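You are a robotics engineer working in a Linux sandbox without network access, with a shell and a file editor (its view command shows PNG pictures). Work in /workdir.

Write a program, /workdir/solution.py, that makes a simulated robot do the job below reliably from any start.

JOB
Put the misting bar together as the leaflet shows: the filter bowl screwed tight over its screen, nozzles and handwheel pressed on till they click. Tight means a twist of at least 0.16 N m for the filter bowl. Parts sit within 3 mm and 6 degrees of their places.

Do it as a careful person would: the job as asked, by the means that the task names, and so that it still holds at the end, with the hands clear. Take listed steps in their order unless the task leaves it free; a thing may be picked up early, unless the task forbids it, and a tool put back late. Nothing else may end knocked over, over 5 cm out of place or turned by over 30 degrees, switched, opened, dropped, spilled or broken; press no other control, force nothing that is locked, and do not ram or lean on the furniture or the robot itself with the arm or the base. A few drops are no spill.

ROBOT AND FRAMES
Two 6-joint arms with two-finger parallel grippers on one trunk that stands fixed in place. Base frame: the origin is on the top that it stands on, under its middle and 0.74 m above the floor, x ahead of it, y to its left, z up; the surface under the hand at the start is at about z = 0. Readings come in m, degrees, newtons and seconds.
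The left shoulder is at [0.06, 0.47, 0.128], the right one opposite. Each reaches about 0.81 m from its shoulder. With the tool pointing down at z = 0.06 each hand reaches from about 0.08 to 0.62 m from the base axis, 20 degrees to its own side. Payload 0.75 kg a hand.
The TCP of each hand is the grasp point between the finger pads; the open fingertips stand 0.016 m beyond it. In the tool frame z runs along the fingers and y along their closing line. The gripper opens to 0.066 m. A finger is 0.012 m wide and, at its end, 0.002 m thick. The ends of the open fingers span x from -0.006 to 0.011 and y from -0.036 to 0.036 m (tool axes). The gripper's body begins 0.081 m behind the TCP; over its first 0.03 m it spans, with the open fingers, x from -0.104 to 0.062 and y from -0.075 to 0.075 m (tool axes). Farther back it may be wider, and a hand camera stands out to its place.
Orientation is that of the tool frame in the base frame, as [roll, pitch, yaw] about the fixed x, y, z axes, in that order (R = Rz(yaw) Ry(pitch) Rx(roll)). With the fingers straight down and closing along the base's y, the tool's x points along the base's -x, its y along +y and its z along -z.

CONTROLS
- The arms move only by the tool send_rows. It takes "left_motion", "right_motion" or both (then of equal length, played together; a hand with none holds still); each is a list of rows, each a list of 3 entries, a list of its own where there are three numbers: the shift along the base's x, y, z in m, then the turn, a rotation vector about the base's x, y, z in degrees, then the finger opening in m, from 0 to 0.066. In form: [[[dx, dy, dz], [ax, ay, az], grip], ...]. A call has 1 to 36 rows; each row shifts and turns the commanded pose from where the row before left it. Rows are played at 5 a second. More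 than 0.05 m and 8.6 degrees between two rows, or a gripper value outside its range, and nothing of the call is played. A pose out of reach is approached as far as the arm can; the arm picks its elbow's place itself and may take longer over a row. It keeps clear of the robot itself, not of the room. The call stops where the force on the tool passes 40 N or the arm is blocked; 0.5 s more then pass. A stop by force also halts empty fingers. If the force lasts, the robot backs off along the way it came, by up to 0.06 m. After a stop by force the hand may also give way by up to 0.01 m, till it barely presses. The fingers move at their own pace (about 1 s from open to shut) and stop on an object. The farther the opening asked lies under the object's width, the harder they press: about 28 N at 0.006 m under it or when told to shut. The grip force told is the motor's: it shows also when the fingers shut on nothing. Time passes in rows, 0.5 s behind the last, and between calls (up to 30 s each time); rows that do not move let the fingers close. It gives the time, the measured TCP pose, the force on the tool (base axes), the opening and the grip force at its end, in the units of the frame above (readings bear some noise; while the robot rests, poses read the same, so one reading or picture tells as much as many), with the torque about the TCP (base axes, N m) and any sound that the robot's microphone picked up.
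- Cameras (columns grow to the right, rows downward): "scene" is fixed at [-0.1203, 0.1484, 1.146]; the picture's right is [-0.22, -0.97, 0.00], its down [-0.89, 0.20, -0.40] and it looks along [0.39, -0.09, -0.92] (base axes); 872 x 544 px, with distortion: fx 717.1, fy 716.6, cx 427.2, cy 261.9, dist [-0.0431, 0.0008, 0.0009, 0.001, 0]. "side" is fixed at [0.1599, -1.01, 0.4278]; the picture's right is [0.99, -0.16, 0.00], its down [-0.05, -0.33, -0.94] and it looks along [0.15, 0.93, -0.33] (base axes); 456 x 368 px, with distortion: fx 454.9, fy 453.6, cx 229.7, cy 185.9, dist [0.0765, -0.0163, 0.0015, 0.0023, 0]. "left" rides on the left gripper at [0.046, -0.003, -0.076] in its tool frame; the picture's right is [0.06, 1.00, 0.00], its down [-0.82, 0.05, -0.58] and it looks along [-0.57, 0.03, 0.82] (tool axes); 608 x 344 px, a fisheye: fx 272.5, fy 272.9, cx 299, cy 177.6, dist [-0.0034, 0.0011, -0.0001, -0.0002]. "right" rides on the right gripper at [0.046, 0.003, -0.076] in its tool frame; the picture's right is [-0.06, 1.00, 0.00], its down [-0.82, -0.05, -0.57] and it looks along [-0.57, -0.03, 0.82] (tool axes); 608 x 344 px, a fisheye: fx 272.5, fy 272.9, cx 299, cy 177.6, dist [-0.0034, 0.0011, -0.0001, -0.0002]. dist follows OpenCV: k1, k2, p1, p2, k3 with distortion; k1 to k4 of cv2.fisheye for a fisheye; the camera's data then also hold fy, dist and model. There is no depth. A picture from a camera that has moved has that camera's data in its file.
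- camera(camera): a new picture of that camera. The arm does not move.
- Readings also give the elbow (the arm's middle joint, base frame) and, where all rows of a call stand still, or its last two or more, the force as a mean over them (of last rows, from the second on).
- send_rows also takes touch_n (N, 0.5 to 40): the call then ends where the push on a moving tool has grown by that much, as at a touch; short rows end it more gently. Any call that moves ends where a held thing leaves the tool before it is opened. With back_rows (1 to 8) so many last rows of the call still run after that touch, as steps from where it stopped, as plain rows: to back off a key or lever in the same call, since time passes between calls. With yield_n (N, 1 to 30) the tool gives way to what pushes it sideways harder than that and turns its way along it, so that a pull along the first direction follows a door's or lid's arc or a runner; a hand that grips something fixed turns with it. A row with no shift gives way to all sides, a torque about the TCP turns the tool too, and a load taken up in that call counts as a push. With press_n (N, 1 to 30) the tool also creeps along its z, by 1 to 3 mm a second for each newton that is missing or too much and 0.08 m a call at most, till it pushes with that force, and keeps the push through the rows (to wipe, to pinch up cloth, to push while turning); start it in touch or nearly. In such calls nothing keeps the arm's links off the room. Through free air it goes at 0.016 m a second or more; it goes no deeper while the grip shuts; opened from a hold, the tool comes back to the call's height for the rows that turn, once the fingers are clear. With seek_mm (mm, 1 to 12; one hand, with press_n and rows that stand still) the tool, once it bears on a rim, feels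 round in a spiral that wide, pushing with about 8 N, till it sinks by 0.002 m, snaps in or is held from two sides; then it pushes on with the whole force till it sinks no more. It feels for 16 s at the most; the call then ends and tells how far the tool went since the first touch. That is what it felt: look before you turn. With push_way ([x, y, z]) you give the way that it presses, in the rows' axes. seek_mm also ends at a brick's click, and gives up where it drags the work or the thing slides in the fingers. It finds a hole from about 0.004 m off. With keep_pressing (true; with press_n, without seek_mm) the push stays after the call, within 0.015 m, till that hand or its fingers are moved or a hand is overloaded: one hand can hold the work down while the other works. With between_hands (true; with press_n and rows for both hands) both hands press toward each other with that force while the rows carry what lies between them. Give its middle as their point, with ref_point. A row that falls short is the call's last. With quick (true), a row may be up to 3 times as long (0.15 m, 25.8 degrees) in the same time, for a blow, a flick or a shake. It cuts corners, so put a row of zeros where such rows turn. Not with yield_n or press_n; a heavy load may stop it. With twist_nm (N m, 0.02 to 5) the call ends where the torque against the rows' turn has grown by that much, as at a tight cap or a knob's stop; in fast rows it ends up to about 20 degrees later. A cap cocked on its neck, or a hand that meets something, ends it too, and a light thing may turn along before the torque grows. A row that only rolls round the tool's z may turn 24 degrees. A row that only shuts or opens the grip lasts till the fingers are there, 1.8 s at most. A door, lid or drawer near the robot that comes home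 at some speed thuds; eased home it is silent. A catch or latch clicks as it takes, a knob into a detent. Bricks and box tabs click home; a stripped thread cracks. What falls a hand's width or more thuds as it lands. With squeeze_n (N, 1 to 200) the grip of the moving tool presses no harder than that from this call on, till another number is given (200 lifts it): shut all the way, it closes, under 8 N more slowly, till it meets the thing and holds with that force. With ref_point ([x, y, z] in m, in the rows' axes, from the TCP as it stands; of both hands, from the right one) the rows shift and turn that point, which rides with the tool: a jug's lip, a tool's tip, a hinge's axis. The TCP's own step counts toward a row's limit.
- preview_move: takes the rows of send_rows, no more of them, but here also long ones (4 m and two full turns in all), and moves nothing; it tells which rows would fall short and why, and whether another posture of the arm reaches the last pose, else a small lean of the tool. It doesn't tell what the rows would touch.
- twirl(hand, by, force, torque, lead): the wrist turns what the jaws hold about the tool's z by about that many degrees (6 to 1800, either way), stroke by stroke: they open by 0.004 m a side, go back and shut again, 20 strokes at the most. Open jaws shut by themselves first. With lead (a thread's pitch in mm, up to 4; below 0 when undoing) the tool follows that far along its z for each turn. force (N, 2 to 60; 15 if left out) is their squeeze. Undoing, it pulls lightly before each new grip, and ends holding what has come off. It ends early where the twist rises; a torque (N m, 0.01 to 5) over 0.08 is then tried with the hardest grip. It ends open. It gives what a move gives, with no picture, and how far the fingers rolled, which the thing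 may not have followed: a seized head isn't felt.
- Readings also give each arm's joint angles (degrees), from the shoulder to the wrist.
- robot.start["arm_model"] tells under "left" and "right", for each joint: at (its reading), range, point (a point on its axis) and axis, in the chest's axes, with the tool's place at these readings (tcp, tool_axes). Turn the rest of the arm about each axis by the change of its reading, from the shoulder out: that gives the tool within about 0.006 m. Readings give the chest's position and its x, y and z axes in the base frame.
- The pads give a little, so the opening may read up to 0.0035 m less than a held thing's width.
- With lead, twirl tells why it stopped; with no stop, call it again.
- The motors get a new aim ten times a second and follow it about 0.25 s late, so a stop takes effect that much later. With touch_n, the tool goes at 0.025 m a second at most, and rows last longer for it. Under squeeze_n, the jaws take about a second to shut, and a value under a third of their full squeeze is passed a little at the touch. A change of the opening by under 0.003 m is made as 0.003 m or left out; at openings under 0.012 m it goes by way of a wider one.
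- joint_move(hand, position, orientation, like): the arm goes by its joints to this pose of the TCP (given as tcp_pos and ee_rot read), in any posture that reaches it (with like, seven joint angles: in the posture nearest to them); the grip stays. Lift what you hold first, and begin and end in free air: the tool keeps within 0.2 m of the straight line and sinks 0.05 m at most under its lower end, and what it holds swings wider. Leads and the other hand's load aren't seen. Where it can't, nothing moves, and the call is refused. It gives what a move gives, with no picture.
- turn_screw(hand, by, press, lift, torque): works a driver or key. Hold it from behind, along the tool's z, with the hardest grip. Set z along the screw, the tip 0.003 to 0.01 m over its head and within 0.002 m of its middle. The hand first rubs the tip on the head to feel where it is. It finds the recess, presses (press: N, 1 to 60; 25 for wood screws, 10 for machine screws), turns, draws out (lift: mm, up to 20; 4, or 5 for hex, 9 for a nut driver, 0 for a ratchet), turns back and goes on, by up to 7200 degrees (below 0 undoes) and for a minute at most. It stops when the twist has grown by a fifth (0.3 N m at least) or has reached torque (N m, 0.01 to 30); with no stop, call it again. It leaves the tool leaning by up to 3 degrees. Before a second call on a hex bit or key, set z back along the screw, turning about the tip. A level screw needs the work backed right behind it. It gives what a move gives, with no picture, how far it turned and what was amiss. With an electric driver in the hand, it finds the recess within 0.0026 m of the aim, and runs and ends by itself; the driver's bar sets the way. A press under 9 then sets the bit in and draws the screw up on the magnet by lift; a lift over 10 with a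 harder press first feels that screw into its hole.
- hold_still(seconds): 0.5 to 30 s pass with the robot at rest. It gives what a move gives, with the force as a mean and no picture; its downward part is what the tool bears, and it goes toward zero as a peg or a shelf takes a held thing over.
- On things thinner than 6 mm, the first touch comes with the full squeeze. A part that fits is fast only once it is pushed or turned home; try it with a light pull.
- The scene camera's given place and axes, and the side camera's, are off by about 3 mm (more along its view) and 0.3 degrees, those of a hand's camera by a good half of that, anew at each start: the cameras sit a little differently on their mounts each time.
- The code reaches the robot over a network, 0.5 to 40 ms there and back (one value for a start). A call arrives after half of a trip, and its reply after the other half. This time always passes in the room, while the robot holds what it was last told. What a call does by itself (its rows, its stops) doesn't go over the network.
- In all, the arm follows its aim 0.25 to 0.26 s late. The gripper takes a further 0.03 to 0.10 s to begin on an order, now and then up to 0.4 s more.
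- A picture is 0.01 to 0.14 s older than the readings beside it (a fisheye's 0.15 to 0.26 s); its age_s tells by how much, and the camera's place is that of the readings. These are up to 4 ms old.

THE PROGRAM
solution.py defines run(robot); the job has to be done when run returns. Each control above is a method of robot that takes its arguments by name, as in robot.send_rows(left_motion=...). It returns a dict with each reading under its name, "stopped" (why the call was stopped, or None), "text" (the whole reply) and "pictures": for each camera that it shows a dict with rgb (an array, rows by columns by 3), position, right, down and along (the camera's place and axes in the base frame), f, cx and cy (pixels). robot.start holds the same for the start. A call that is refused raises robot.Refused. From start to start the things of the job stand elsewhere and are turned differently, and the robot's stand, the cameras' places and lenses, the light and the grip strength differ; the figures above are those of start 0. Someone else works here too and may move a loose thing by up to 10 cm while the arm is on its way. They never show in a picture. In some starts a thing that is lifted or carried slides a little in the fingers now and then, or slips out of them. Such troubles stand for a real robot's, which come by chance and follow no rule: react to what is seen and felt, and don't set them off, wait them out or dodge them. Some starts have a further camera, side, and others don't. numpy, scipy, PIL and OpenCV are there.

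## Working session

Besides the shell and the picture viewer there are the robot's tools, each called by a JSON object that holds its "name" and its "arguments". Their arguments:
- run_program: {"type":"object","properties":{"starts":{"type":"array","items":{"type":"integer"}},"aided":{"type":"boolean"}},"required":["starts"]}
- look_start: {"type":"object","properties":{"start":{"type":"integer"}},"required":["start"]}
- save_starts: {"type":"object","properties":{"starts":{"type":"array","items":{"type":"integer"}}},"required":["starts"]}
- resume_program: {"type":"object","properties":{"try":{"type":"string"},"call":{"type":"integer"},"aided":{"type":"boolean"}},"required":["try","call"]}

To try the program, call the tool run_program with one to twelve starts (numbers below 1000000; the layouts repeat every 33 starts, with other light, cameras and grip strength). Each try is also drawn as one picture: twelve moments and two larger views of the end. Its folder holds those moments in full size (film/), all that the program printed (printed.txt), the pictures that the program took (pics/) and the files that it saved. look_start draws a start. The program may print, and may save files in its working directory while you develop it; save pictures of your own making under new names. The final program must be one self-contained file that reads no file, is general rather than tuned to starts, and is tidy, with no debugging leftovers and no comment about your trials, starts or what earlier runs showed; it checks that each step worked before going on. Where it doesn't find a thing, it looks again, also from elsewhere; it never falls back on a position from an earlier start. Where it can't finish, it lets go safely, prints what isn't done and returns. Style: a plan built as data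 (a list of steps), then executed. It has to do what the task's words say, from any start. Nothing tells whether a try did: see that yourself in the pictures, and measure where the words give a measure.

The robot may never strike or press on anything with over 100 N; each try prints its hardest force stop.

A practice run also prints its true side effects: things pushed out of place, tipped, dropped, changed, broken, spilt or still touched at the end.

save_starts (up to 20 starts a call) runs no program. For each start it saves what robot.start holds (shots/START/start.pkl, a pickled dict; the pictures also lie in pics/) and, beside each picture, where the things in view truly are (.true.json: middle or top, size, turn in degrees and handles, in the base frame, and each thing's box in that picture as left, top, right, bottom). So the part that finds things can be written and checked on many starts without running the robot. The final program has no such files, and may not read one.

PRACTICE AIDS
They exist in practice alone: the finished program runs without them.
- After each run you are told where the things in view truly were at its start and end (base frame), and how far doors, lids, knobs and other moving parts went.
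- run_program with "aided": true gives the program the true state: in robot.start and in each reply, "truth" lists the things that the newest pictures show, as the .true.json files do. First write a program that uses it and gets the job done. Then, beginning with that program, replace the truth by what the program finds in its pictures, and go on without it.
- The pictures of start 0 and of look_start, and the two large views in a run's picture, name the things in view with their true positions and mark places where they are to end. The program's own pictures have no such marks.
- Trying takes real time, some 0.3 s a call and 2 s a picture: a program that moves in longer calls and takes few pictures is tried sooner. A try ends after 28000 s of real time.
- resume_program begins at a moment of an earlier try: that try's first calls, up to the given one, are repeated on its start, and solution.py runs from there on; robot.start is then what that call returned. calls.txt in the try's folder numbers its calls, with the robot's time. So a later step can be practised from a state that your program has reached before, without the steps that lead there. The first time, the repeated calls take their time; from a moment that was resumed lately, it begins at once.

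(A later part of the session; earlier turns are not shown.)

```bash
cd /workdir/dev && cat rig.py kinds.py
```

```text
from world import *
from log import *

HANDS = ("left", "right")


class Trouble(Exception):
    """A step did not go as meant."""


class Gauge:
    """A Kalman filter for the joints' zero errors, the cameras' mounts and the pipe's place."""

    SLOT = {"left": 0, "right": 12, "scene": 24, "pipe": 30}

    def __init__(self, start, chains):
        self.chains, self.x = chains, np.zeros(36)
        self.mounts = {name: inv(chain.tool(chain.read(start, name))) @ View(start["pictures"][name]).given
                       for name, chain in chains.items()}
        arm = [np.diag(np.radians([1, 0.7, 1, 2.5, 2.5, 2.5]) ** 2), doubt_about([0, 0, 0], 0.25, 0.002)]
        self.cov = block_diag(*arm, *arm, doubt_about([0, 0, 0], 0.35, 0.004), np.zeros((6, 6)))
        self.pipe_guess = None

    def share(self, name, x, skip=0):
        first = self.SLOT[name] + skip
        return (self.x if x is None else x)[first:first + 6]

    def offsets(self, name, x=None):
        return self.share(name, x)

    def mount(self, name, x=None):
        return self.mounts[name] @ nudge(self.share(name, x, 6))

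    def pipe(self, x=None):
        return self.pipe_guess @ nudge(self.share("pipe", x))

    def camera(self, view, x=None):
        if view.name == "scene":
            return view.given @ nudge(self.share("scene", x))
        chain = self.chains[view.name]
        return chain.tool(view.read + self.offsets(view.name, x)) @ self.mount(view.name, x)

    def loosen_pipe(self, angle, shift, guess=None):
        """Allow for the pipe having turned (degrees) and slid (m) on the table, or begin anew from a guess."""
        if guess is not None:
            self.pipe_guess, self.x[30:], self.cov[30:], self.cov[:, 30:] = guess, 0, 0, 0
        self.cov[30:, 30:] += np.diag(np.array([1e-4, 1e-4, np.radians(angle), shift, shift, 1e-5]) ** 2)

    def slope(self, predict, origin, x):
        v = gap(origin, predict(x))
        return v, np.stack([gap(origin, predict(x + d)) - v for d in np.eye(36) * 1e-6], 1) / 1e-6

    def sight(self, view, solids, predict, blur, least, **how):
        """Fit solids to a picture where predict(x) expects them, and learn from the fit if it scores enough."""
        prior = predict(self.x)
        H = self.slope(predict, prior, self.x)[1]
        fit = locate(view, solids, prior, 2 * H @ self.cov @ H.T + 4 * blur, **how)
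        if fit.score >= least:
            soften = np.linalg.inv(np.eye(6) + fit.info @ blur)
            info, pull, x = soften @ fit.info, soften @ fit.pull, self.x
            for _ in range(2):
                v, H = self.slope(predict, fit.T, x)
                cov = np.linalg.solve(np.eye(36) + self.cov @ H.T @ info @ H, self.cov)
                x = self.x + cov @ H.T @ (pull - info @ (v + H @ (self.x - x)))
            self.x, self.cov = x, (cov + cov.T) / 2
        return fit


def between(A, B, shares):
    """Poses on the straight way from A to B."""
    w = rotvec(B[:3, :3] @ A[:3, :3].T)
    return np.array([pose(turn(w * s) @ A[:3, :3], A[:3, 3] + (B[:3, 3] - A[:3, 3]) * s) for s in shares])


class Arm:
    """Moves one arm to true postures, allowing for its joints' zero errors, give and friction."""

    GIVE = np.radians([0.2, 0.185, 0.17, 0.7, 0.8, 0.6])
    FRICTION = np.radians([0.24, 0.05, 0.15, 0.1, 0.12, 0.28])
    LOAD_FRICTION = np.radians([0, 0.11, 0.1, 0, 0, 0])
    WIDEST = 0.066

    def __init__(self, robot, name, gauge):
        self.robot, self.name, self.gauge, self.chain = robot, name, gauge, gauge.chains[name]
        self.side, self.trim, self.push = np.zeros(6), np.zeros(6), np.zeros(3)
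        self.grip, self.clicks, self.other, self.held = self.WIDEST, 0, None, None
        self.note(robot.start)
        self.lose_aim()

    @property
    def q(self):
        return self.read + self.gauge.offsets(self.name)

    @property
    def tool(self):
        return self.chain.tool(self.q)

    @property
    def goal(self):
        return self.wanted + self.gauge.offsets(self.name)

    @property
    def target(self):
        return self.chain.tool(self.goal)

    def note(self, reply):
        self.reply, self.read = reply, self.chain.read(reply, self.name)
        self.opening = reply[self.name + "_opening"]
        self.clicks += any(line.startswith("heard") and ("snap" in line or "click" in line)
                           for line in reply["text"].splitlines())
        said(self)  #dbg

    def lose_aim(self):
        """After a stop the commanded pose is known only roughly, till regain_aim sets it afresh."""
        self.aim, self.wanted, self.aim_known = self.chain.tool(self.read), self.read, False
        self.trim, self.push = np.zeros(6), np.zeros(3)

    def regain_aim(self):
        if not self.aim_known:
            self.side, self.trim = np.zeros(6), np.zeros(6)
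            q = self.commands(self.read[None], self.side, np.zeros((1, 3)))[0]
            T = self.chain.tool(q)
            try:
                self.note(self.robot.joint_move(
                    hand=self.name, position=T[:3, 3].tolist(), like=np.degrees(np.insert(q, 2, 0)).tolist(),
                    orientation=Rotation.from_matrix(T[:3, :3]).as_euler("xyz", degrees=True).tolist()))
            except self.robot.Refused:
                return
            self.aim, self.wanted, self.aim_known = T, self.read, True
            self.check(self.reply["stopped"])

    def check(self, stopped):
        """A stop sets the commanded poses of both arms to the measured ones."""
        if stopped:
            self.other.read = self.other.chain.read(self.reply, self.other.name)
            self.lose_aim()
            self.other.lose_aim()
            raise Trouble(stopped)

    def commands(self, reads, sides, pushes):
        """The joint aims that bring the readings there while the tool pushes with these forces."""
        points, axes, T = self.chain.forward(reads)
        load = self.chain.weight(reads) - np.einsum("nji,ni->nj", np.cross(axes, T[:, None, :3, 3] - points), pushes)
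        return reads - self.GIVE * load + sides * (self.FRICTION + self.LOAD_FRICTION * np.abs(load)) + self.trim

    def send(self, aims, rest=0, **how):
        """Play rows through these commanded poses, then so many rows at rest. Rows count to a tenth of a millimetre."""
        rows = []
        for T in aims:
            v = gap(self.aim, T)
            for left in range(1 + int(max(np.linalg.norm(v[3:]) / 0.049, np.linalg.norm(v[:3]) / 0.148)), 0, -1):
                shift = np.round((T[:3, 3] - self.aim[:3, 3]) / left, 4)
                w = np.round(np.degrees(rotvec(T[:3, :3] @ self.aim[:3, :3].T)) / left, 2)
                rows.append([shift.tolist(), w.tolist(), self.grip])
                self.aim = pose(turn(np.radians(w)) @ self.aim[:3, :3], self.aim[:3, 3] + shift)
        rows += [[[0, 0, 0], [0, 0, 0], self.grip]] * rest
        for first in range(0, len(rows), 36):
            try:
                self.note(self.robot.send_rows(**{self.name + "_motion": rows[first:first + 36]}, **how))
            except self.robot.Refused as refusal:
                self.check(str(refusal))
            self.check(self.reply["stopped"])

    def follow(self, Q, push=(0, 0, 0), rest=2, **how):
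        """Go through true postures, one a row, while the tool's push changes evenly to the one given."""
        reads, sides = Q - self.gauge.offsets(self.name), []
        for step in np.diff(np.vstack([self.wanted, reads]), axis=0):
            self.side = np.where(np.abs(step) > 3e-4, np.sign(step), self.side)
            sides.append(self.side)
        pushes = np.linspace(self.push, push, len(Q) + 1)[1:]
        self.wanted, self.push = reads[-1], pushes[-1]
        self.send(self.chain.forward(self.commands(reads, np.array(sides), pushes))[2], rest, **how)

    def roll(self, degrees, step=8.0, **how):
        """Turn the wrist about the tool's z, keeping the push."""
        change = np.eye(6)[5] * self.chain.sense * np.radians(degrees)
        shares = np.linspace(0, 1, 2 + int(abs(degrees) / step))[1:, None]
        self.follow(self.goal + change * shares, self.push, **how)

    def swing(self, q, rest=2):
        """Go evenly in all joints, easing in and out."""
        start = self.goal
        rows = 2 + int(np.linalg.norm((q - start) * [14, 14, 13, 9, 10, 9]))
        self.trim = self.trim * 0.7 ** (rows - 2)
        share = np.linspace(0, 1, rows + 1)[1:, None]
        self.follow(start + (q - start) * (share - 0.1 * np.sin(2 * np.pi * share)), rest=rest)

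    def slide(self, T, step=0.012, push=(0, 0, 0), rest=2):
        """Take the tool along a straight line, by at most so much a row."""
        start = self.target
        v = gap(start, T)
        rows = 1 + int(max(np.linalg.norm(v[3:]) / step, np.linalg.norm(v[:3]) * 0.2 / step,
                           np.linalg.norm(push - self.push) / 5))
        Q, room = self.chain.inverse(between(start, T, np.linspace(0, 1, rows + 1)[1:]))
        if room.min() < -0.1 or np.abs(np.diff(np.vstack([self.goal, Q]), axis=0)).max() > 0.8:
            raise Trouble("the way leaves the arm's reach")
        self.follow(Q, push, rest)

    def miss(self, point):
        """How far a point of the tool (in its frame) lies from where it is wanted."""
        return apply(self.tool, point) - apply(self.target, point)

    def settle(self, point, way=-UP, near=0.9 * MM):
        """Bring that point of the tool onto its line of approach. The joints stick in small moves, so each try backs
        off and comes in again."""
        T = self.target
        for _ in range(5):
            miss = self.miss(point)
            if np.linalg.norm(miss - 0.6 * way * (miss @ way)) < near:
                break
            change = -0.6 * np.linalg.pinv(self.chain.jacobian(self.q), 0.02)[:, 3:] @ miss
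            self.trim = self.trim + change
            if abs(change[0]) > 3e-4:
                self.side = np.r_[np.sign(change[0]), self.side[1:]]
            self.follow(self.chain.inverse([pose(p=-way * back * MM) @ T for back in (6, 12, 12, 6, 0)])[0])

    def fingers_to(self, opening, **how):
        self.grip = float(np.clip(opening, 0, self.WIDEST))
        self.send([], rest=2, **how)
from world import *


class Sort:
    """A sort of thing that can be looked for: its solids, the colours that tell it, the point that the first of them
    centres on, how far it reaches from there, and the poses that it may rest in with that point over the origin."""

    def __init__(self, name, solids, colours, middle, reach, rests):
        self.name, self.solids, self.colours = name, solids, colours
        self.middle, self.reach, self.rests = np.array(middle) * MM, reach * MM, rests


def headings(middle, count, span=2 * np.pi):
    return [about_z(span * k / count) @ at(-middle[0], -middle[1]) for k in range(count)]


BOARD = Sort("parts board", [block([-110, -100, 0], [110, 100, 8], WOOD, rim=True)], [WOOD], [0, 0, 8], 150,
             headings([0, 0], 24, np.pi))
LEAFLET = Sort("leaflet", [Hull([(-99, -211, 3), (-99, 211, 3), (54, 211, 268), (54, -211, 268), (96, 170, 0),
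                                 (96, -170, 0)], WHITE, [(0, 1), (1, 2), (2, 3), (3, 0)])], [WHITE], [-22, 0, 135], 270,
               [about_z(a) @ at(22) for a in np.radians(range(-48, 49, 8))])


Grip = namedtuple("Grip", "height width slants depth", defaults=[11])


class Kind(Sort):
    """A sort of part, turned about its z. In mm from its foot: the profile and its creases, rods (radius, from, to)
    that cover it, and its grips. It may rest at the given tilts, most likely at the first."""

    def __init__(self, name, colour, profile, creases, bulk, grips, tilts):
        self.profile, self.creases, self.bulk, self.grips = profile, creases, bulk, grips
        body, = solids = self.solids_at(np.eye(4))
        self.length, self.radius = body.z.max(), body.r.max()
        super().__init__(name, solids, [colour], UP * self.length / 2 / MM, np.hypot(self.length / 2, self.radius) / MM, [])
        for tilt in tilts:
            R = turn([0, np.radians(tilt), 0])
            rest = pose(R, [-R[0] @ self.middle, 0, self.drop(R)])
            self.rests += [T @ rest for T in headings([0, 0], 18 if tilt % 180 else 1)]

    def drop(self, R):
        """How far the lowest point lies under the foot's middle when the part is turned by R."""
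        body = self.solids[0]
        return (body.r * np.hypot(R[2, 0], R[2, 1]) - body.z * R[2, 2]).max()

    def solids_at(self, T):
        return [Lathe(self.profile, T, self.creases)]

    def rods(self, T):
        return [rod(radius, z0, z1, T) for radius, z0, z1 in self.bulk]

    def balls(self, T):
        balls = [(0, 0, z, radius) for radius, z0, z1 in self.bulk
                 for z in np.linspace(z0 + radius / 2, z1 - radius / 2, 1 + int((z1 - z0) / radius))]
        return carried(T[None], np.array(balls) * MM)[0]


def plain(colour, *points):
    return [(r, z, colour) for r, z in points]


WHEEL = Kind("handwheel", RED,
             plain(RED, (0, 12), (4.5, 12), (4.5, 0), (10.6, 0), (10.6, 15.3), (19.3, 15.3), (19.3, 24.7), (0, 27)),
             [2, 3, 5, 6], [(11, 0, 16), (20, 15, 27)], [Grip(20.5, 39, (0, 90)), Grip(6, 21, (150, 180))], (0, 180, 60, 90))
SCREEN = Kind("filter screen", BLUE,
              [(8.6, 9, BLUE), (8.6, 0, BLUE), (12.5, 0, BLUE), (12.5, 9, BLUE), (12, 9, MESH), (12, 27.7, BLUE),
               (12.5, 27.7, BLUE), (12.5, 30.7, BLUE), (12, 30.7, MESH), (12, 49.4, BLUE), (12.5, 49.4, BLUE),
               (12.5, 58, BLUE), (8.6, 58, BLUE), (8.6, 49.4, MESH), (8.6, 9, NONE)],
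              [1, 2, 3, 6, 7, 10, 11, 12, 13], [(13, 0, 58)], [Grip(53, 25, (0, 110), 13)], (0, 90))
BOWL = Kind("filter bowl", BLUE,
            [(0, 14, CLEAR), (18, 14, BLUE), (18, 0, BLUE), (21.7, 0, BLUE), (21.7, 13.4, BLUE), (20.4, 13.4, CLEAR),
             (20.4, 60.5, CLEAR), (18, 63, CLEAR), (0, 63, NONE)],
            [2, 3, 4, 6], [(22, 0, 63)], [Grip(36, 41, (0, 110)), Grip(6, 43, (150, 180))], (0, 180, 91))
RISER = Kind("riser", BLACK,
             plain(BLACK, (0, 0), (3.5, 0), (5.7, 5), (5.7, 26), (8.3, 26), (8.3, 33), (5.8, 33), (5.8, 78), (4.9, 78),
                   (4.9, 86), (2.8, 90), (0, 90)),
             [1, 2, 4, 5, 7, 10], [(6, 0, 90), (8.5, 26, 33)], [Grip(42, 11.6, (0, 110))], (0, 93))
NOZZLE = Kind("nozzle", ORANGE,
              plain(ORANGE, (0, 12), (5, 12), (5, 2), (6.4, 0), (9.9, 0), (9.9, 15.1), (2.7, 21.3), (2.7, 26),
                    (6.9, 29.5), (6.9, 30), (0, 30)),
              [3, 4, 5, 9], [(10, 0, 17), (7, 17, 30)], [Grip(8.5, 20, (0, 135))], (90, 0, 180))
KINDS = (WHEEL, SCREEN, BOWL, RISER, NOZZLE)
CUP = [Lathe(plain(WOOD, (11, 0), (11, 16), (6.5, 16), (6.5, 0)), creases=[])]


class Part:
    """A part and its pose: in the base frame while loose, in the tool's while held, in the pipe's once fitted."""

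    def __init__(self, kind, T, score=1.0):
        self.kind, self.T, self.score, self.grip = kind, T, score, kind.grips[0]

    @property
    def middle(self):
        return apply(self.T, self.kind.middle)

    @property
    def upright(self):
        return self.T[2, 2] > 0.9
```

```bash
cd /workdir/dev && cat see.py
```

```text
from kinds import *
from log import *

TOP = np.array([[-0.125, -0.55], [0.67, 0.65]])
NEAR = 0.14
HUES = {RED: (2, 16, 0.42, 9), ORANGE: (37, 17, 0.39, 9), BRASS: (67, 14, 0.4, 9), BLUE: (-118, 28, 0.17, 9),
        WOOD: (44, 24, 0.16, 0.39)}


def on_table(X):
    return ((X[..., :2] > TOP[0]) & (X[..., :2] < TOP[1])).all(-1)


def ramp(x, width):
    return np.clip(0.5 + x / width, 0, 1)


def shifted(T, shift):
    return pose(p=shift) @ T


def grow(mask, cells):
    return cv2.dilate(mask.astype(np.uint8), cv2.getStructuringElement(cv2.MORPH_ELLIPSE, (2 * cells + 1,) * 2)) > 0


def pixel_rays(view):
    """Rays through every third pixel, in the camera's frame."""
    if not hasattr(view, "coarse"):
        view.coarse = view.rays(np.stack(np.meshgrid(np.arange(1, view.w + 1, 3), np.arange(1, view.h + 1, 3)), -1))
    return view.coarse


def hide(view, solids=(), T=np.eye(4), balls=np.zeros((0, 4))):
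    """Leave out of the picture what lies behind these solids and balls, whose frame is T in the camera's."""
    rays, eye = pixel_rays(view), inv(T)[:3, 3]
    D, way = rays.reshape(-1, 3) @ T[:3, :3], balls[:, :3] - eye
    hidden = np.isfinite(cast(solids, eye, D)[0])
    hidden |= (D @ way.T > np.sqrt(np.maximum((way ** 2).sum(1) - balls[:, 3] ** 2, 0))).any(1)
    view.free[grow(np.kron(hidden.reshape(rays.shape[:2]), np.ones((3, 3))), 3)[:view.h, :view.w]] = 0
    view.slopes.clear()


def hide_fingers(view, hulls):
    """The same for the fingers, given in the camera's frame, with a narrow margin."""
    for hull in hulls:
        a, b = (hull.corners[i] for i in np.triu_indices(len(hull.corners), 1))
        X = np.vstack([a + (b - a) * t for t in np.linspace(0, 1, 5)])
        outline = cv2.convexHull(view.project(X[X[:, 2] > 0]).round().astype(np.int32))
        cv2.fillConvexPoly(view.free, outline, 0)
        cv2.polylines(view.free, [outline], True, 0, 4)
    view.slopes.clear()


def table_grey(view):
    """The colour in which a camera shows the grey table top."""
    D, eye = pixel_rays(view) @ view.given[:3, :3].T, view.given[:3, 3]
    seen = on_table(eye + D * eye[2] / np.maximum(-D[..., 2:], 1e-6))
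    rgb = cv2.resize(view.img, seen.shape[::-1], interpolation=cv2.INTER_AREA)[seen]
    tints = (rgb + 1) / (rgb.mean(1, keepdims=True) + 1)
    grey = np.median(tints, 0)
    for _ in range(3):
        grey = np.median(tints[np.argsort(np.abs(tints - grey).sum(1))[:len(tints) // 2]], 0)
    return grey


class Chart:
    """A picture, taken from the pose C, laid flat on the table between two corners."""

    def __init__(self, view, C, lo, hi, cell):
        x, y = (np.arange(a, b, cell) for a, b in zip(lo, hi))
        self.X = np.stack(np.meshgrid(x, y, [0.008], indexing="ij"), -1)[:, :, 0]
        self.view, self.eye, self.cell, self.maps = view, C[:3, 3], cell, {}
        self.uv = view.project(apply(inv(C), self.X))
        self.feat, self.known = sample(view.feat, self.uv), sample(view.free, self.uv) > 0.9

    def likeness(self, colour):
        """How much each cell looks like a colour, from 0 to 1. Small things count by how they stand out."""
        if colour not in self.maps:
            light, a, b = np.moveaxis(self.feat, 2, 0)
            strength, square = np.hypot(a, b), np.ones((25, 25), np.uint8)
            if colour == BLACK:
                around = cv2.morphologyEx(light * self.known, cv2.MORPH_CLOSE, square)
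                like = ramp(around - light - 0.36, 0.3) * ramp(0.27 - strength, 0.1)
            elif colour == WHITE:
                like = ramp(light - self.view.white + 0.17, 0.12) * ramp(0.2 - strength, 0.1)
            else:
                hue, spread, least, most = HUES[colour]
                off = np.abs(wrap(np.arctan2(b, a) - np.radians(hue)))
                like = ramp(spread - np.degrees(off), 10) * ramp(np.minimum(strength - least, most - strength), 0.1)
            if colour in (ORANGE, BLUE):
                tint, share = ((a + b) * np.exp(light - self.view.level), 0.36) if colour == ORANGE else (-a - b, 0.55)
                excess = cv2.morphologyEx(tint, cv2.MORPH_TOPHAT, square)
                core = cv2.blur(like * self.known * (excess > 0.25), (3, 3)) > 0.5
                peak = cv2.dilate(excess * core, np.ones((15, 15), np.uint8))
                like = ramp(excess / np.maximum(peak, 0.25) - share, 0.3) * (peak > 0)
            self.maps[colour] = np.float32(like * self.known * (on_table(self.X) | (colour == WHITE)))
        return self.maps[colour]

    def paint(self, solids, T, cells):
        """The colours that solids at the pose T would give to these cells."""
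        X = self.X[cells]
        D = unit(X.reshape(-1, 3) - self.eye) @ T[:3, :3]
        return cast(solids, apply(inv(T), self.eye), D)[1].reshape(X.shape[:-1])

    def match(self, sort, solids, T, slack):
        """Slide a thing across the chart by up to so many cells: how well its colours then agree, and its pose."""
        painted = self.paint(solids, T, np.s_[slack:-slack, slack:-slack])
        total = np.zeros((2 * slack + 1,) * 2)
        for colour in sort.colours:
            inside = painted == colour
            around = grow(inside, 6) & ~np.isin(painted, (CLEAR, MESH))
            hit, near = (cv2.matchTemplate(self.likeness(colour), np.float32(m), cv2.TM_CCORR) for m in (inside, around))
            shown = cv2.matchTemplate(np.float32(self.known), np.float32(inside), cv2.TM_CCORR)
            total += 2 * hit / (0.8 * shown + 0.2 * inside.sum() + near + 1) / len(sort.colours)
        step = (np.array(np.unravel_index(total.argmax(), total.shape)) - slack) * self.cell
        nearer = 1 - apply(T, sort.middle)[2] / self.eye[2]
        return total.max(), pose(p=np.r_[step * nearer, 0]) @ T


def cup_round(sort, T):
    """A riser stands only in a cup."""
    return CUP if sort is RISER and T[2, 2] > 0.9 else []


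class Finder:
    """Looks for things in a picture taken from the pose C; floor gives the height of what they rest on."""

    def __init__(self, view, C, floor):
        self.view, self.C, self.eye, self.floor = view, C, C[:3, 3], floor

    def find(self, sorts, most, least=0.4, near=None):
        """Up to so many things of these sorts, which share their first colour, as (score, sort, pose), best first."""
        cell = max(1.5 * MM, min(sort.reach for sort in sorts) / 50)
        lo, hi = TOP + [[0], [0.3 * (sorts[0] is LEAFLET)]] if near is None else (near[:2] - NEAR, near[:2] + NEAR)
        chart = Chart(self.view, self.C, lo, hi, cell)
        like, found = chart.likeness(sorts[0].colours[0]), []
        width = 0.06 if sorts[0] in (LEAFLET, BOARD) else 0.005
        for _ in range(2 * most + 2):
            density = cv2.GaussianBlur(like, (0, 0), width / cell)
            peak = np.unravel_index(density.argmax(), like.shape)
            if density[peak] < 0.1:
                break
            seed = chart.X[peak]
            score, sort, T = self.examine(sorts, seed, cell)
            like = like * (np.linalg.norm(chart.X - seed, axis=2) > 2.5 * width)
            if score > least:
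                like = like * ~grow(chart.paint(sort.solids, T, np.s_[:]) != NONE, 3)
                found.append((score, sort, T))
        found.sort(key=lambda f: -f[0])
        middles = [apply(T, sort.middle) for _, sort, T in found]
        return [f for i, f in enumerate(found)
                if all(np.linalg.norm(middles[i] - other) > 0.012 for other in middles[:i])][:most]

    def shows(self, point, near=None):
        """Whether a point is in view, and near enough to another to have been searched."""
        inside = near is None or np.abs(point - near)[:2].max() < NEAR - 0.03
        return inside and sample(self.view.free, self.view.project(apply(inv(self.C), point[None])))[0] > 0.5

    def cloth(self):
        """Rods over whatever large pale thing lies on the table."""
        chart = Chart(self.view, self.C, *TOP, 0.005)
        pale = cv2.blur(chart.likeness(WHITE), (7, 7)) > 0.5
        X = chart.X[::4, ::4][pale[::4, ::4]]
        X = X + (self.eye - X) * 0.03 / self.eye[2]
        return [rod(12, -30, 20, pose(p=x)) for x in X] if len(X) < 150 else []

    def settled(self, sort, T):
        """The pose moved along the line of sight till the thing rests on the floor."""
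        if not isinstance(sort, Kind):
            return T
        middle = apply(T, sort.middle)
        floor = 0.008 if cup_round(sort, T) else self.floor(middle[None])[0]
        sight = middle - self.eye
        return pose(p=sight / sight[2] * (floor + sort.drop(T[:3, :3]) - T[2, 3])) @ T

    def doubt(self, sort, T, shift=0.003, swing=8.0):
        """The covariance of a resting thing's pose: wide where the floor under it is uneven."""
        if not isinstance(sort, Kind):
            return doubt_about(sort.middle, [0.01, 0.01, swing / 2], [2 * shift, 2 * shift, 1e-5])
        ring = np.array([about_z(a)[:3, 0] for a in range(7)]) * (sort.reach + 0.004) + apply(T, sort.middle)
        uneven, lying = np.ptp(self.floor(ring)) > 0.002, abs(T[2, 2]) < 0.9
        tilt, rise = (9, 0.004) if uneven and not cup_round(sort, T) else (0.5 + 2 * lying, 0.0007)
        return doubt_about(sort.middle, [tilt, tilt, swing if lying else 0.01], [shift, shift, rise], T[:3, :3].T)

    def follow(self, sort, T, cov, others=None, **how):
        """Fit a thing's edges near a pose: the score and the pose."""
        others = cup_round(sort, T) if others is None else others
        fit = locate(self.view, sort.solids, inv(self.C) @ T, cov, up=T[2, :3], others=others, **how)
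        return fit.score, self.C @ fit.T

    def examine(self, sorts, seed, cell):
        """The sort and pose that best explain the colour round a point of the table."""
        sight, trials = (seed - self.eye) / (seed - self.eye)[2], []
        for sort in sorts:
            top = min(max(apply(T, sort.middle)[2] for T in sort.rests) + sort.reach, 0.7 * self.eye[2])
            stretch = np.linalg.norm(sight) / (1 - 0.7 * top / self.eye[2])
            slack = int(min(sort.reach * stretch * 0.9 / cell, 30))
            half = min(sort.reach * stretch, 100 * cell) + (slack + 6) * cell
            chart = Chart(self.view, self.C, seed[:2] - half, seed[:2] + half, cell)

            def match(T):
                score, T = chart.match(sort, sort.solids + cup_round(sort, T), self.settled(sort, T), slack)
                return score - 0.1 * (abs(T[2, 2] - sort.rests[0][2, 2]) > 0.1), T

            height = [apply(T, sort.middle)[2] for T in sort.rests]
            rough = [match(pose(p=(seed + sight * (h - seed[2])) * [1, 1, 0]) @ T) for T, h in zip(sort.rests, height)]
            trials += [(sort, *match(T)) for _, T in sorted(rough, key=lambda r: -r[0])[:4]]
        trials.sort(key=lambda t: -t[1])
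        results = []
        for sort, colour_score, T in trials[:4]:
            if colour_score >= trials[0][1] - 0.15:
                T = self.settled(sort, T)
                edge_score, T = self.follow(sort, T, self.doubt(sort, T), tries=1, draws=400)
                results.append(((colour_score + edge_score) / 2, sort, T))
                TRACE.append((sort.name, round(T[2, 2], 1), round(colour_score, 2), round(edge_score, 2)))  #dbg
        return max(results, key=lambda r: r[0])
```

```bash
cd /workdir/dev && cat bench.py look.py grasp.py
```

```text
from rig import *
from see import *

PARKED = np.radians([0, -25, 95, 0, 80, 0])
CLUTTER = Prism([-2000, -2000, -500], [2000, 2000, 65])
STOCK = {WHEEL: 1, SCREEN: 1, BOWL: 1, RISER: 4, NOZZLE: 4}


def pointing(heading, lean=0.0, cant=0.0):
    """The tool's axes: fingers down, leant toward the heading and canted sideways (degrees), its camera beyond."""
    return Rotation.from_euler("ZYX", [heading, -lean, cant], degrees=True).as_matrix() @ np.diag([-1.0, 1, -1])


class Bench:
    """What is known of the table and the arms, and how to move there."""

    def __init__(self, robot):
        self.robot, self.rng = robot, np.random.default_rng(0)
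        self.gauge = Gauge(robot.start, {name: Chain(robot.start, name) for name in HANDS})
        self.arms = left, right = [Arm(robot, name, self.gauge) for name in HANDS]
        left.other, right.other = right, left
        self.greys = {name: table_grey(View(robot.start["pictures"][name])) for name in HANDS + ("scene",)}
        self.leaflet, self.boards, self.cups, self.cloth, self.loose = None, [], [], [], []
        self.fitted, self.home = {}, set()

    @property
    def floors(self):
        plate = [] if self.gauge.pipe_guess is None else [Prism([-168, -45, 0], [183, 45, 8], self.gauge.pipe())]
        return [TABLE] + plate + [Prism([-110, -100, 0], [110, 100, 8], T) for T in self.boards]

    def floor(self, X):
        """The height of the table, board or plate under some points."""
        return 0.008 * np.any([floor.distance(X * [1, 1, 0] + UP * 0.004) < 0 for floor in self.floors], 0)

    def pipe_solids(self):
        return PIPE + [solid for part in self.fitted.values() for solid in part.kind.solids_at(part.T)]

    def things(self, but=None):
        """All that stands on the floors; but is a loose part or a seat to leave out."""
        things = FIXTURES + self.cups + [r for part in self.loose if part is not but for r in part.kind.rods(part.T)]
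        if self.leaflet is not None:
            face = self.leaflet @ at(-101) @ pose(turn([0, np.pi / 6, 0]))
            things += [Prism([0, -213, 0], [170, 213, 312], face)]
        if self.gauge.pipe_guess is not None:
            T = self.gauge.pipe()
            things += [Prism([-182, -17, 0], [180, 17, 46], T), rod(16, 0, 55, T @ at(STEM)), rod(9, 0, 80, T @ at(STEM)),
                       rod(23, 0, 68, T @ at(HEAD))] + [rod(11, 0, 71, T @ at(x)) for x in SOCKETS]
            things += [r for seat, part in self.fitted.items() if seat is not but for r in part.kind.rods(T @ part.T)]
        return things

    def obstacles(self, arm, but=None, parked=False):
        """The things and the other arm, as it stands or else parked."""
        other = arm.other
        balls = hand_balls(0)[:16] if parked or np.abs(other.goal - PARKED).max() < 0.2 else self.load(other)
        limbs = arm_balls(other.chain, PARKED if parked else other.q, balls)[0]
        return self.things(but) + [rod(r, -r, r, at(x, y, z)) for x, y, z, r in limbs / MM] + stand(other.chain)

    def load(self, arm):
        """Balls for the gripper and what it holds."""
        return np.vstack([hand_balls(arm.opening)] + ([arm.held.kind.balls(arm.held.T)] if arm.held else []))

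    def room(self, arm, Q, balls, obstacles):
        """The arm's clearance in each posture, with these balls on its tool."""
        body = arm_balls(arm.chain, Q, balls)
        own = np.linalg.norm(body[:, 13:29, None, :3] - body[:, None, :9, :3], axis=3) - body[:, 13:29, None, 3] - 0.03
        return np.minimum.reduce([clearance(body, obstacles), clearance(body[:, 9:], stand(arm.chain)), own.min((1, 2))])

    def travel(self, arm, goal):
        """Go to a posture through free air."""
        balls, obstacles = self.load(arm), self.obstacles(arm) + self.floors
        ends = np.array([arm.goal, goal])
        lists = (obstacles, [CLUTTER])
        at_ends = [self.room(arm, ends, balls, things) for things in lists]

        def is_free(a, b):
            Q = np.linspace(a, b, 3 + int(np.abs(b - a).max() / 0.03))
            away = np.linalg.norm((Q[:, None] - ends) * [1, 1, 1, 0.5, 0.5, 0.25], axis=2)
            return all((self.room(arm, Q, balls, things) >= np.minimum(0.02, (room + 0.06 * away).min(1) - slack)).all()
                       for things, room, slack in zip(lists, at_ends, (MM, 0.01)))

        path = ends if is_free(*ends) else None
        for _ in range(3 if path is None else 0):
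            lifts = [shifted(T, UP * h) for T in arm.chain.forward(ends)[2] for h in (0.03, 0.07, 0.12, 0.18)]
            Q = np.vstack([arm.chain.inverse(lifts)[0], PARKED])
            pairs = self.rng.integers(len(Q), size=(2, 50))
            Q = np.vstack([Q, np.where(self.rng.random((50, 6)) < 0.5, Q[pairs[0]], Q[pairs[1]])])
            Q = Q[(arm.chain.room(Q) > 0) & (self.room(arm, Q, balls, obstacles) > 0.01)]
            path = route(*ends, Q, is_free)
            if path is not None:
                break
        if path is None:
            raise Trouble("there is no free way for the %s arm" % arm.name)
        for i, q in enumerate(path):
            if i:
                arm.swing(q, rest=2 * (i == len(path) - 1 or not arm.aim_known))
            if not arm.aim_known and self.room(arm, arm.q, balls, obstacles)[0] > 0.015:
                arm.regain_aim()

    def lifted(self, arm, T, least=0.0):
        """The tool's pose raised, by at least so much, till it is in free air or nothing more is gained."""
        heights, balls = np.arange(0, 0.145, 0.01), self.load(arm)
        ups = np.array([shifted(T, UP * h) for h in heights])
        Q, slack = arm.chain.inverse(ups)
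        room = self.room(arm, Q, balls, self.obstacles(arm) + self.floors)
        worth = (np.minimum(room, 0.02) + 0.3 * np.minimum(clearance(carried(ups, balls), [CLUTTER]), 0.02)
                 + np.minimum(heights - least, 0) - 0.01 * heights)
        reached = (np.minimum.accumulate(slack) > min(slack[0], 0) - 0.02) & (np.abs(Q - Q[0]).max(1) < 1.2)
        return ups[np.where(reached, worth, -np.inf).argmax()]

    def rise(self, arm, least=0.0):
        T = self.lifted(arm, arm.target, least)
        if T[2, 3] > arm.target[2, 3] + MM:
            arm.slide(T)

    def reach(self, arm, T):
        """Bring the tool to a pose: up, across and down, with the other arm out of the way unless it holds a part."""
        if not arm.other.held:
            self.park(arm.other)
        self.rise(arm)
        above = self.lifted(arm, T)
        self.travel(arm, arm.chain.inverse(above)[0][0])
        if above[2, 3] > T[2, 3] + MM:
            arm.slide(T)

    def park(self, arm):
        if np.abs(arm.goal - PARKED).max() > 0.15:
            self.rise(arm)
            self.travel(arm, PARKED)

    def viewpoint(self, arm, point, distance, twist=0, lean=0, cant=0):
        """A free pose of the tool, as near as may be to this twist, lean and cant, that has the point well in view."""
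        way = point - arm.chain.shoulder
        heading = np.degrees(np.arctan2(way[1], way[0]))
        tries = np.array([(a, b, c, d) for a in (0, -25, 25, -50, 50, -90, 90) for b in (0, -15, 15, 30, 45)
                          for c in (0, -20, 20) for d in (0, 0.04, 0.09)])
        axes = [pointing(heading + twist + a, lean + b, cant + c) for a, b, c, _ in tries]
        T = np.array([pose(R, point - R @ [0.012, 0, distance + more]) for R, more in zip(axes, tries[:, 3])])
        Q, slack = arm.chain.inverse(T)
        room = self.room(arm, Q, self.load(arm), self.obstacles(arm, parked=True) + self.floors + [CLUTTER])
        cost = np.abs(tries) @ [0.005, 0.015, 0.015, 12] - 10 * room
        cost[(slack < 0.05) | (room < 0.012) | (np.abs(Q[:, 3]) > 2.4)] = np.inf
        return T[cost.argmin()] if np.isfinite(cost.min()) else None

    def nearest_arms(self, point):
        return sorted(self.arms, key=lambda arm: np.linalg.norm(point - arm.chain.shoulder))
from bench import *

ROBOT_POST = [Lathe(plain(BLACK, (0, 0), (64, 0), (64, 30), (34, 60), (34, 800), (0, 800)))]
ARM_FOOT = plain(BLACK, (0, 0), (108, 0), (108, 16), (70, 16), (70, 165), (0, 165))
SURE = {RISER: 0.55, WHEEL: 0.45, SCREEN: 0.45, BOWL: 0.45, NOZZLE: 0.35}


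def picture(bench, name):
    """A new picture, with the robot and the leaflet left out; a hand camera's own fingers stay in."""
    view = prepare(View(bench.robot.camera(camera=name)["pictures"][name]), bench.greys[name])
    view.name = name
    if name in HANDS:
        view.read = bench.gauge.chains[name].inverse(view.given @ inv(bench.gauge.mounts[name]))[0][0]
    solids, balls = list(ROBOT_POST), []
    for arm in bench.arms:
        foot = pose(p=arm.chain.shoulder * [1, 1, 0])
        solids += [Lathe(ARM_FOOT, foot), block([-175, -58, 0], [0, 58, 78], BLACK, frame=foot)]
        if arm.name != name and not (arm.held and name in HANDS):
            balls.append(arm_balls(arm.chain, arm.q, bench.load(arm))[0])
    hide(view, solids, inv(bench.gauge.camera(view)), np.vstack(balls + [np.zeros((0, 4))]))
    return view


def hand_picture(bench, arm, mount=False):
    """A hand camera's picture without its fingers, which may first serve to find how the camera is mounted."""
    view = picture(bench, arm.name)
    if mount:
        bench.gauge.sight(view, fingers(arm.opening), lambda x: inv(bench.gauge.mount(arm.name, x)),
                          doubt_about([0, 0, 0], 0.15, 0.4 * MM), 0.4, up=-UP)
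    hide_fingers(view, fingers(arm.opening, inv(bench.gauge.mount(arm.name))))
    return view


def look_at(bench, arms, point, distance, mount=False, **how):
    """A picture of a point by the first of these arms that can get one."""
    for arm in arms:
        T = bench.viewpoint(arm, point, distance, **how)
        if T is not None:
            bench.reach(arm, T)
            return hand_picture(bench, arm, mount)
    return None


def finder(bench, view):
    return Finder(view, bench.gauge.camera(view), bench.floor)


def sight_pipe(bench, view):
    """Learn from the pipe's edges in a picture, if they are about where they are expected."""
    gauge = bench.gauge
    eye = apply(inv(gauge.pipe()), gauge.camera(view)[:3, 3])
    T0 = inv(gauge.camera(view)) @ gauge.pipe()  #dbg
    fit = gauge.sight(view, bench.pipe_solids(), lambda x: inv(gauge.camera(view, x)) @ gauge.pipe(x),
                      doubt_about(eye, 0.08, 0.3 * MM), 0.45)
    say('    pipe', view.name, fit.score, fit.count, mm(gap(T0, fit.T)), keep('pipe', view, bench))  #dbg
    return fit


def check_pipe(bench, view):
    """Follow the pipe from close by, allowing for it to have shifted a little."""
    for angle, shift in ((0.15, 0.5 * MM), (2, 6 * MM)):
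        bench.gauge.loosen_pipe(angle, shift)
        fit = sight_pipe(bench, view)
        if fit.score >= 0.45 or fit.count < 30:
            return
    raise Trouble("the pipe is not where it was")


def find_pipe(bench, view):
    """Find the pipe anywhere in a picture."""
    colours = [BRASS, BLACK] + sorted({part.kind.colours[0] for part in bench.fitted.values()} & {RED, ORANGE})
    sort = Sort("misting pipe", bench.pipe_solids(), colours, [STEM, 0, 40], 300, headings([STEM, 0], 45))
    for _, _, T in finder(bench, view).find([sort], 1, 0.5):
        bench.gauge.loosen_pipe(2, 0.01, about_upright(T))
        return sight_pipe(bench, view).score >= 0.45
    return False


def about_upright(T):
    return shifted(about_z(np.arctan2(T[1, 0], T[0, 0])), T[:3, 3] * [1, 1, 0])


def find_leaflet(bench, view):
    for _, _, T in finder(bench, view).find([LEAFLET], 1, 0.6):
        bench.leaflet = T


def missing(bench, kind):
    """How many parts of a kind must lie about."""
    return STOCK[kind] - sum(part.kind is kind for part in [*bench.fitted.values(), *(arm.held for arm in bench.arms)] if part)


def hide_known(bench, view):
    back = inv(bench.gauge.camera(view))
    hide(view, bench.pipe_solids()[1:], back @ bench.gauge.pipe())
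    if bench.leaflet is not None:
        hide(view, LEAFLET.solids, back @ bench.leaflet)


def take_stock(bench, view, near=None):
    """Bring the list of loose parts up to date from a picture, all over or near a point."""
    look = finder(bench, view)
    for kinds in ([WHEEL], [SCREEN, BOWL], [RISER], [NOZZLE]):
        kinds = [kind for kind in kinds if missing(bench, kind)]
        if not kinds:
            continue
        found = [Part(kind, T, score) for score, kind, T in look.find(kinds, sum(map(STOCK.get, kinds)), 0.3, near)
                 if score > SURE[kind] and (not cup_round(kind, T) or bench.floor(T[None, :3, 3])[0] or not bench.boards)]
        for kind in kinds:
            old = [part for part in bench.loose if part.kind is kind]
            hidden = [part for part in old if not look.shows(part.middle, near)
                      and all(np.linalg.norm(part.middle - new.middle) > 0.015 for new in found)]
            new = sorted([part for part in found if part.kind is kind], key=lambda part: -part.score) + hidden
            bench.loose = [part for part in bench.loose if part not in old] + new[:missing(bench, kind)]
    say('  stock', view.name, keep('stock', view, bench, *[(p.kind, p.T) for p in bench.loose]))  #dbg
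    for p in bench.loose: say('     ', where(p)) if look.shows(p.middle, near) else 0  #dbg


def survey(bench):
    """Take stock of the whole table, with the arms out of the way."""
    if bench.leaflet is None:
        find_leaflet(bench, picture(bench, "scene"))
    for arm in bench.arms:
        bench.park(arm)
    view = picture(bench, "scene")
    find_leaflet(bench, view)
    if bench.gauge.pipe_guess is not None:
        bench.gauge.loosen_pipe(0.15, 0.5 * MM)
    if (bench.gauge.pipe_guess is None or sight_pipe(bench, view).score < 0.45) and not find_pipe(bench, view):
        if not any(find_pipe(bench, other) for other in sweep(bench, view)):
            raise Trouble("the pipe is not to be seen")
    hide_known(bench, view)
    look = finder(bench, view)
    bench.boards = [T for _, _, T in look.find([BOARD], 2, 0.55)] or bench.boards
    bench.cloth = look.cloth()
    take_stock(bench, view)
    return view


def sweep(bench, scene):
    """Hand cameras' pictures from all over the table, first of the places that the scene camera sees worst."""
    chart = Chart(scene, bench.gauge.camera(scene), [0.08, -0.53], [0.65, 0.6], 0.01)
    points = np.array([(x, y, 0.01) for x in (0.17, 0.35, 0.53) for y in (-0.44, -0.22, 0, 0.22, 0.44)])
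    hidden = [(~chart.known & (np.linalg.norm(chart.X - point, axis=2) < 0.13)).sum() for point in points]
    for point in points[np.argsort(hidden)[::-1]]:
        view = look_at(bench, [arm for arm in bench.nearest_arms(point) if not arm.held], point, 0.2)
        if view is not None:
            view.point = point
            yield view


def search(bench, kind):
    """Look for a loose part, from elsewhere too if the scene camera does not show one."""
    others = sweep(bench, survey(bench))
    while not any(part.kind is kind for part in bench.loose):
        view = next(others, None)
        if view is None:
            raise Trouble("no loose %s is to be seen" % kind.name)
        hide_known(bench, view)
        take_stock(bench, view, view.point)


def look_closely(bench, arm, part):
    """Look down on a loose part and its neighbours; the part of its kind that is now nearest to where it was."""
    point = part.middle
    view = look_at(bench, [arm, arm.other], point, 0.085 + 0.8 * part.kind.length)
    if view is None:
        return part
    hide_known(bench, view)
    look = finder(bench, view)
    for i, T in enumerate(bench.boards):
        if np.linalg.norm(T[:3, 3] - point) < 0.2:
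            score, T = look.follow(BOARD, T, look.doubt(BOARD, T, 0.0015, 2))
            bench.boards[i] = T if score > 0.6 else bench.boards[i]
    bench.loose.remove(part)
    take_stock(bench, view, point)
    nearby = [new for new in bench.loose if new.kind is part.kind and look.shows(new.middle, point)]
    if not nearby:
        raise Trouble("the %s is not where it was" % part.kind.name)
    return min(nearby, key=lambda new: np.linalg.norm(new.middle - point))


def calibrate(bench, name):
    """Learn an arm's zero errors from views of the pipe."""
    arm, side = bench.arms[HANDS.index(name)], 1 if name == "left" else -1
    before, good = (bench.gauge.x.copy(), bench.gauge.cov.copy()), 0
    toward = np.sign(apply(inv(bench.gauge.pipe()), arm.chain.shoulder)[0])
    for x, distance, twist, lean, cant in ((90, 0.17, 0, 0, 0), (110, 0.12, 60, 15, 0), (0, 0.13, 20, 45, 0),
                                           (60, 0.12, -50, 10, 15), (130, 0.1, 30, 0, -15)):
        point = apply(bench.gauge.pipe(), [toward * x * MM, 0, 0.06]) + bench.rng.normal(0, 0.005, 3)
        view = look_at(bench, [arm], point, distance, True, twist=side * twist, lean=lean, cant=side * cant)
        good += view is not None and sight_pipe(bench, view).score > 0.6
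    say('  offsets', name, np.degrees(bench.gauge.offsets(name)), good)  #dbg
    if good < 3:
        bench.gauge.x, bench.gauge.cov = before
        raise Trouble("the %s camera does not show the pipe plainly" % name)


def sight_held(bench, arm, view):
    """Fit the held part's pose in the hand to a picture; how far its foot was off. It may have slid between the pads."""
    part, mount = arm.held, bench.gauge.mount(arm.name)
    back, fits = inv(part.T), []
    for angles, shifts in (([0.5, 2.5, 1], [1, 0.3, 1]), ([1, 12, 2], [4, 0.4, 6])):
        cov = doubt_about(apply(back, PAD), angles, np.array(shifts) * MM, back[:3, :3])
        fits.append(locate(view, part.kind.solids, inv(mount) @ part.T, cov, up=(arm.tool @ part.T)[2, :3],
                           others=fingers(arm.opening, back)))
    fit = fits[int(fits[1].score > fits[0].score + 0.1)]
    say('    held', [(round(f.score, 2), f.count, (gap(pose(p=part.T[:3, 3]), mount @ f.T @ back @ pose(p=part.T[:3, 3])) * np.repeat([57.3, 1000], 3)).round(1).tolist()) for f in fits], keep('held', view, bench, (part.kind, arm.tool @ mount @ fit.T)))  #dbg
    if fit.score > 0.3:
        part.T = mount @ fit.T
    hide(view, part.kind.solids, inv(mount) @ part.T)
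    change = back @ part.T
    return np.linalg.norm(change[:3, 3]) + 0.04 * np.linalg.norm(change[:2, 2])


def sight_seat(bench, view, seat, high):
    """How well a picture shows the seat's part there, up to so much too high, and the part's pose from its seat."""
    pipe, kept = bench.gauge.pipe(), [part for other, part in bench.fitted.items() if other is not seat]
    cov = doubt_about([0, 0, 0], [1, 1, 0.01], np.array([0.5 * MM, 0.5 * MM, high / 2]))
    solids = PIPE + [solid for part in kept if part.kind is not SCREEN for solid in part.kind.solids_at(part.T)]
    others = [Moved(solid, inv(seat.T)) for solid in solids]
    score, T = finder(bench, view).follow(seat.kind, pipe @ seat.T @ at(z=high / MM / 4), cov, others)
    say('    seat', seat.name, score, mm(gap(pipe @ seat.T, T)), keep('seat', view, bench, (seat.kind, T)))  #dbg
    return score, inv(pipe @ seat.T) @ T
from bench import *

SPINS = np.array([about_z(a) for a in np.radians(np.arange(0, 360, 10))])


def hold(grip, slant):
    """The tool's pose in a part's frame; slant is the angle (degrees) of the fingers from the part's axis."""
    height, _, depth = grip
    a = np.radians(slant)
    R = np.array([[-np.cos(a), 0, np.sin(a)], [0, 1, 0], [-np.sin(a), 0, -np.cos(a)]])
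    return pose(R, (UP * height - R @ [3, 0, depth]) * MM)


def backed(T, distance):
    return T @ pose(p=[0, 0, -distance])


def rate_poses(bench, arm, ways, balls, obstacles):
    """A cost for each tool pose, given the poses on its way in (ways[0] are the poses themselves); infinite where the
    arm cannot go. Room, level jaws and easy joints count for a pose."""
    Q, slack = arm.chain.inverse(ways)
    Q, slack = Q.reshape(len(ways), -1, 6), slack.reshape(len(ways), -1).min(0)
    cost = np.full(len(slack), np.inf)
    k = np.flatnonzero((slack > 0.04) & (np.abs(Q[..., 3]).max(0) < 2.75) & (np.ptp(Q, axis=0).max(1) < 0.7))
    if len(k):
        k = k[clearance(carried(ways[0][k], balls), bench.floors) > 0]
    if len(k):
        room = bench.room(arm, Q[:, k].reshape(-1, 6), balls, obstacles).reshape(len(ways), -1).min(0)
        strain = 0.15 * Q[0, k, 3] ** 2 + 0.04 * Q[0, k, 5] ** 2 + 0.4 * np.exp(-slack[k] / 0.15)
        cost[k] = np.where(room > 0, 2.5 * np.exp(-room / 0.005) + strain + 8 * ways[0][k, 2, 1] ** 2, np.inf)
    return cost
```

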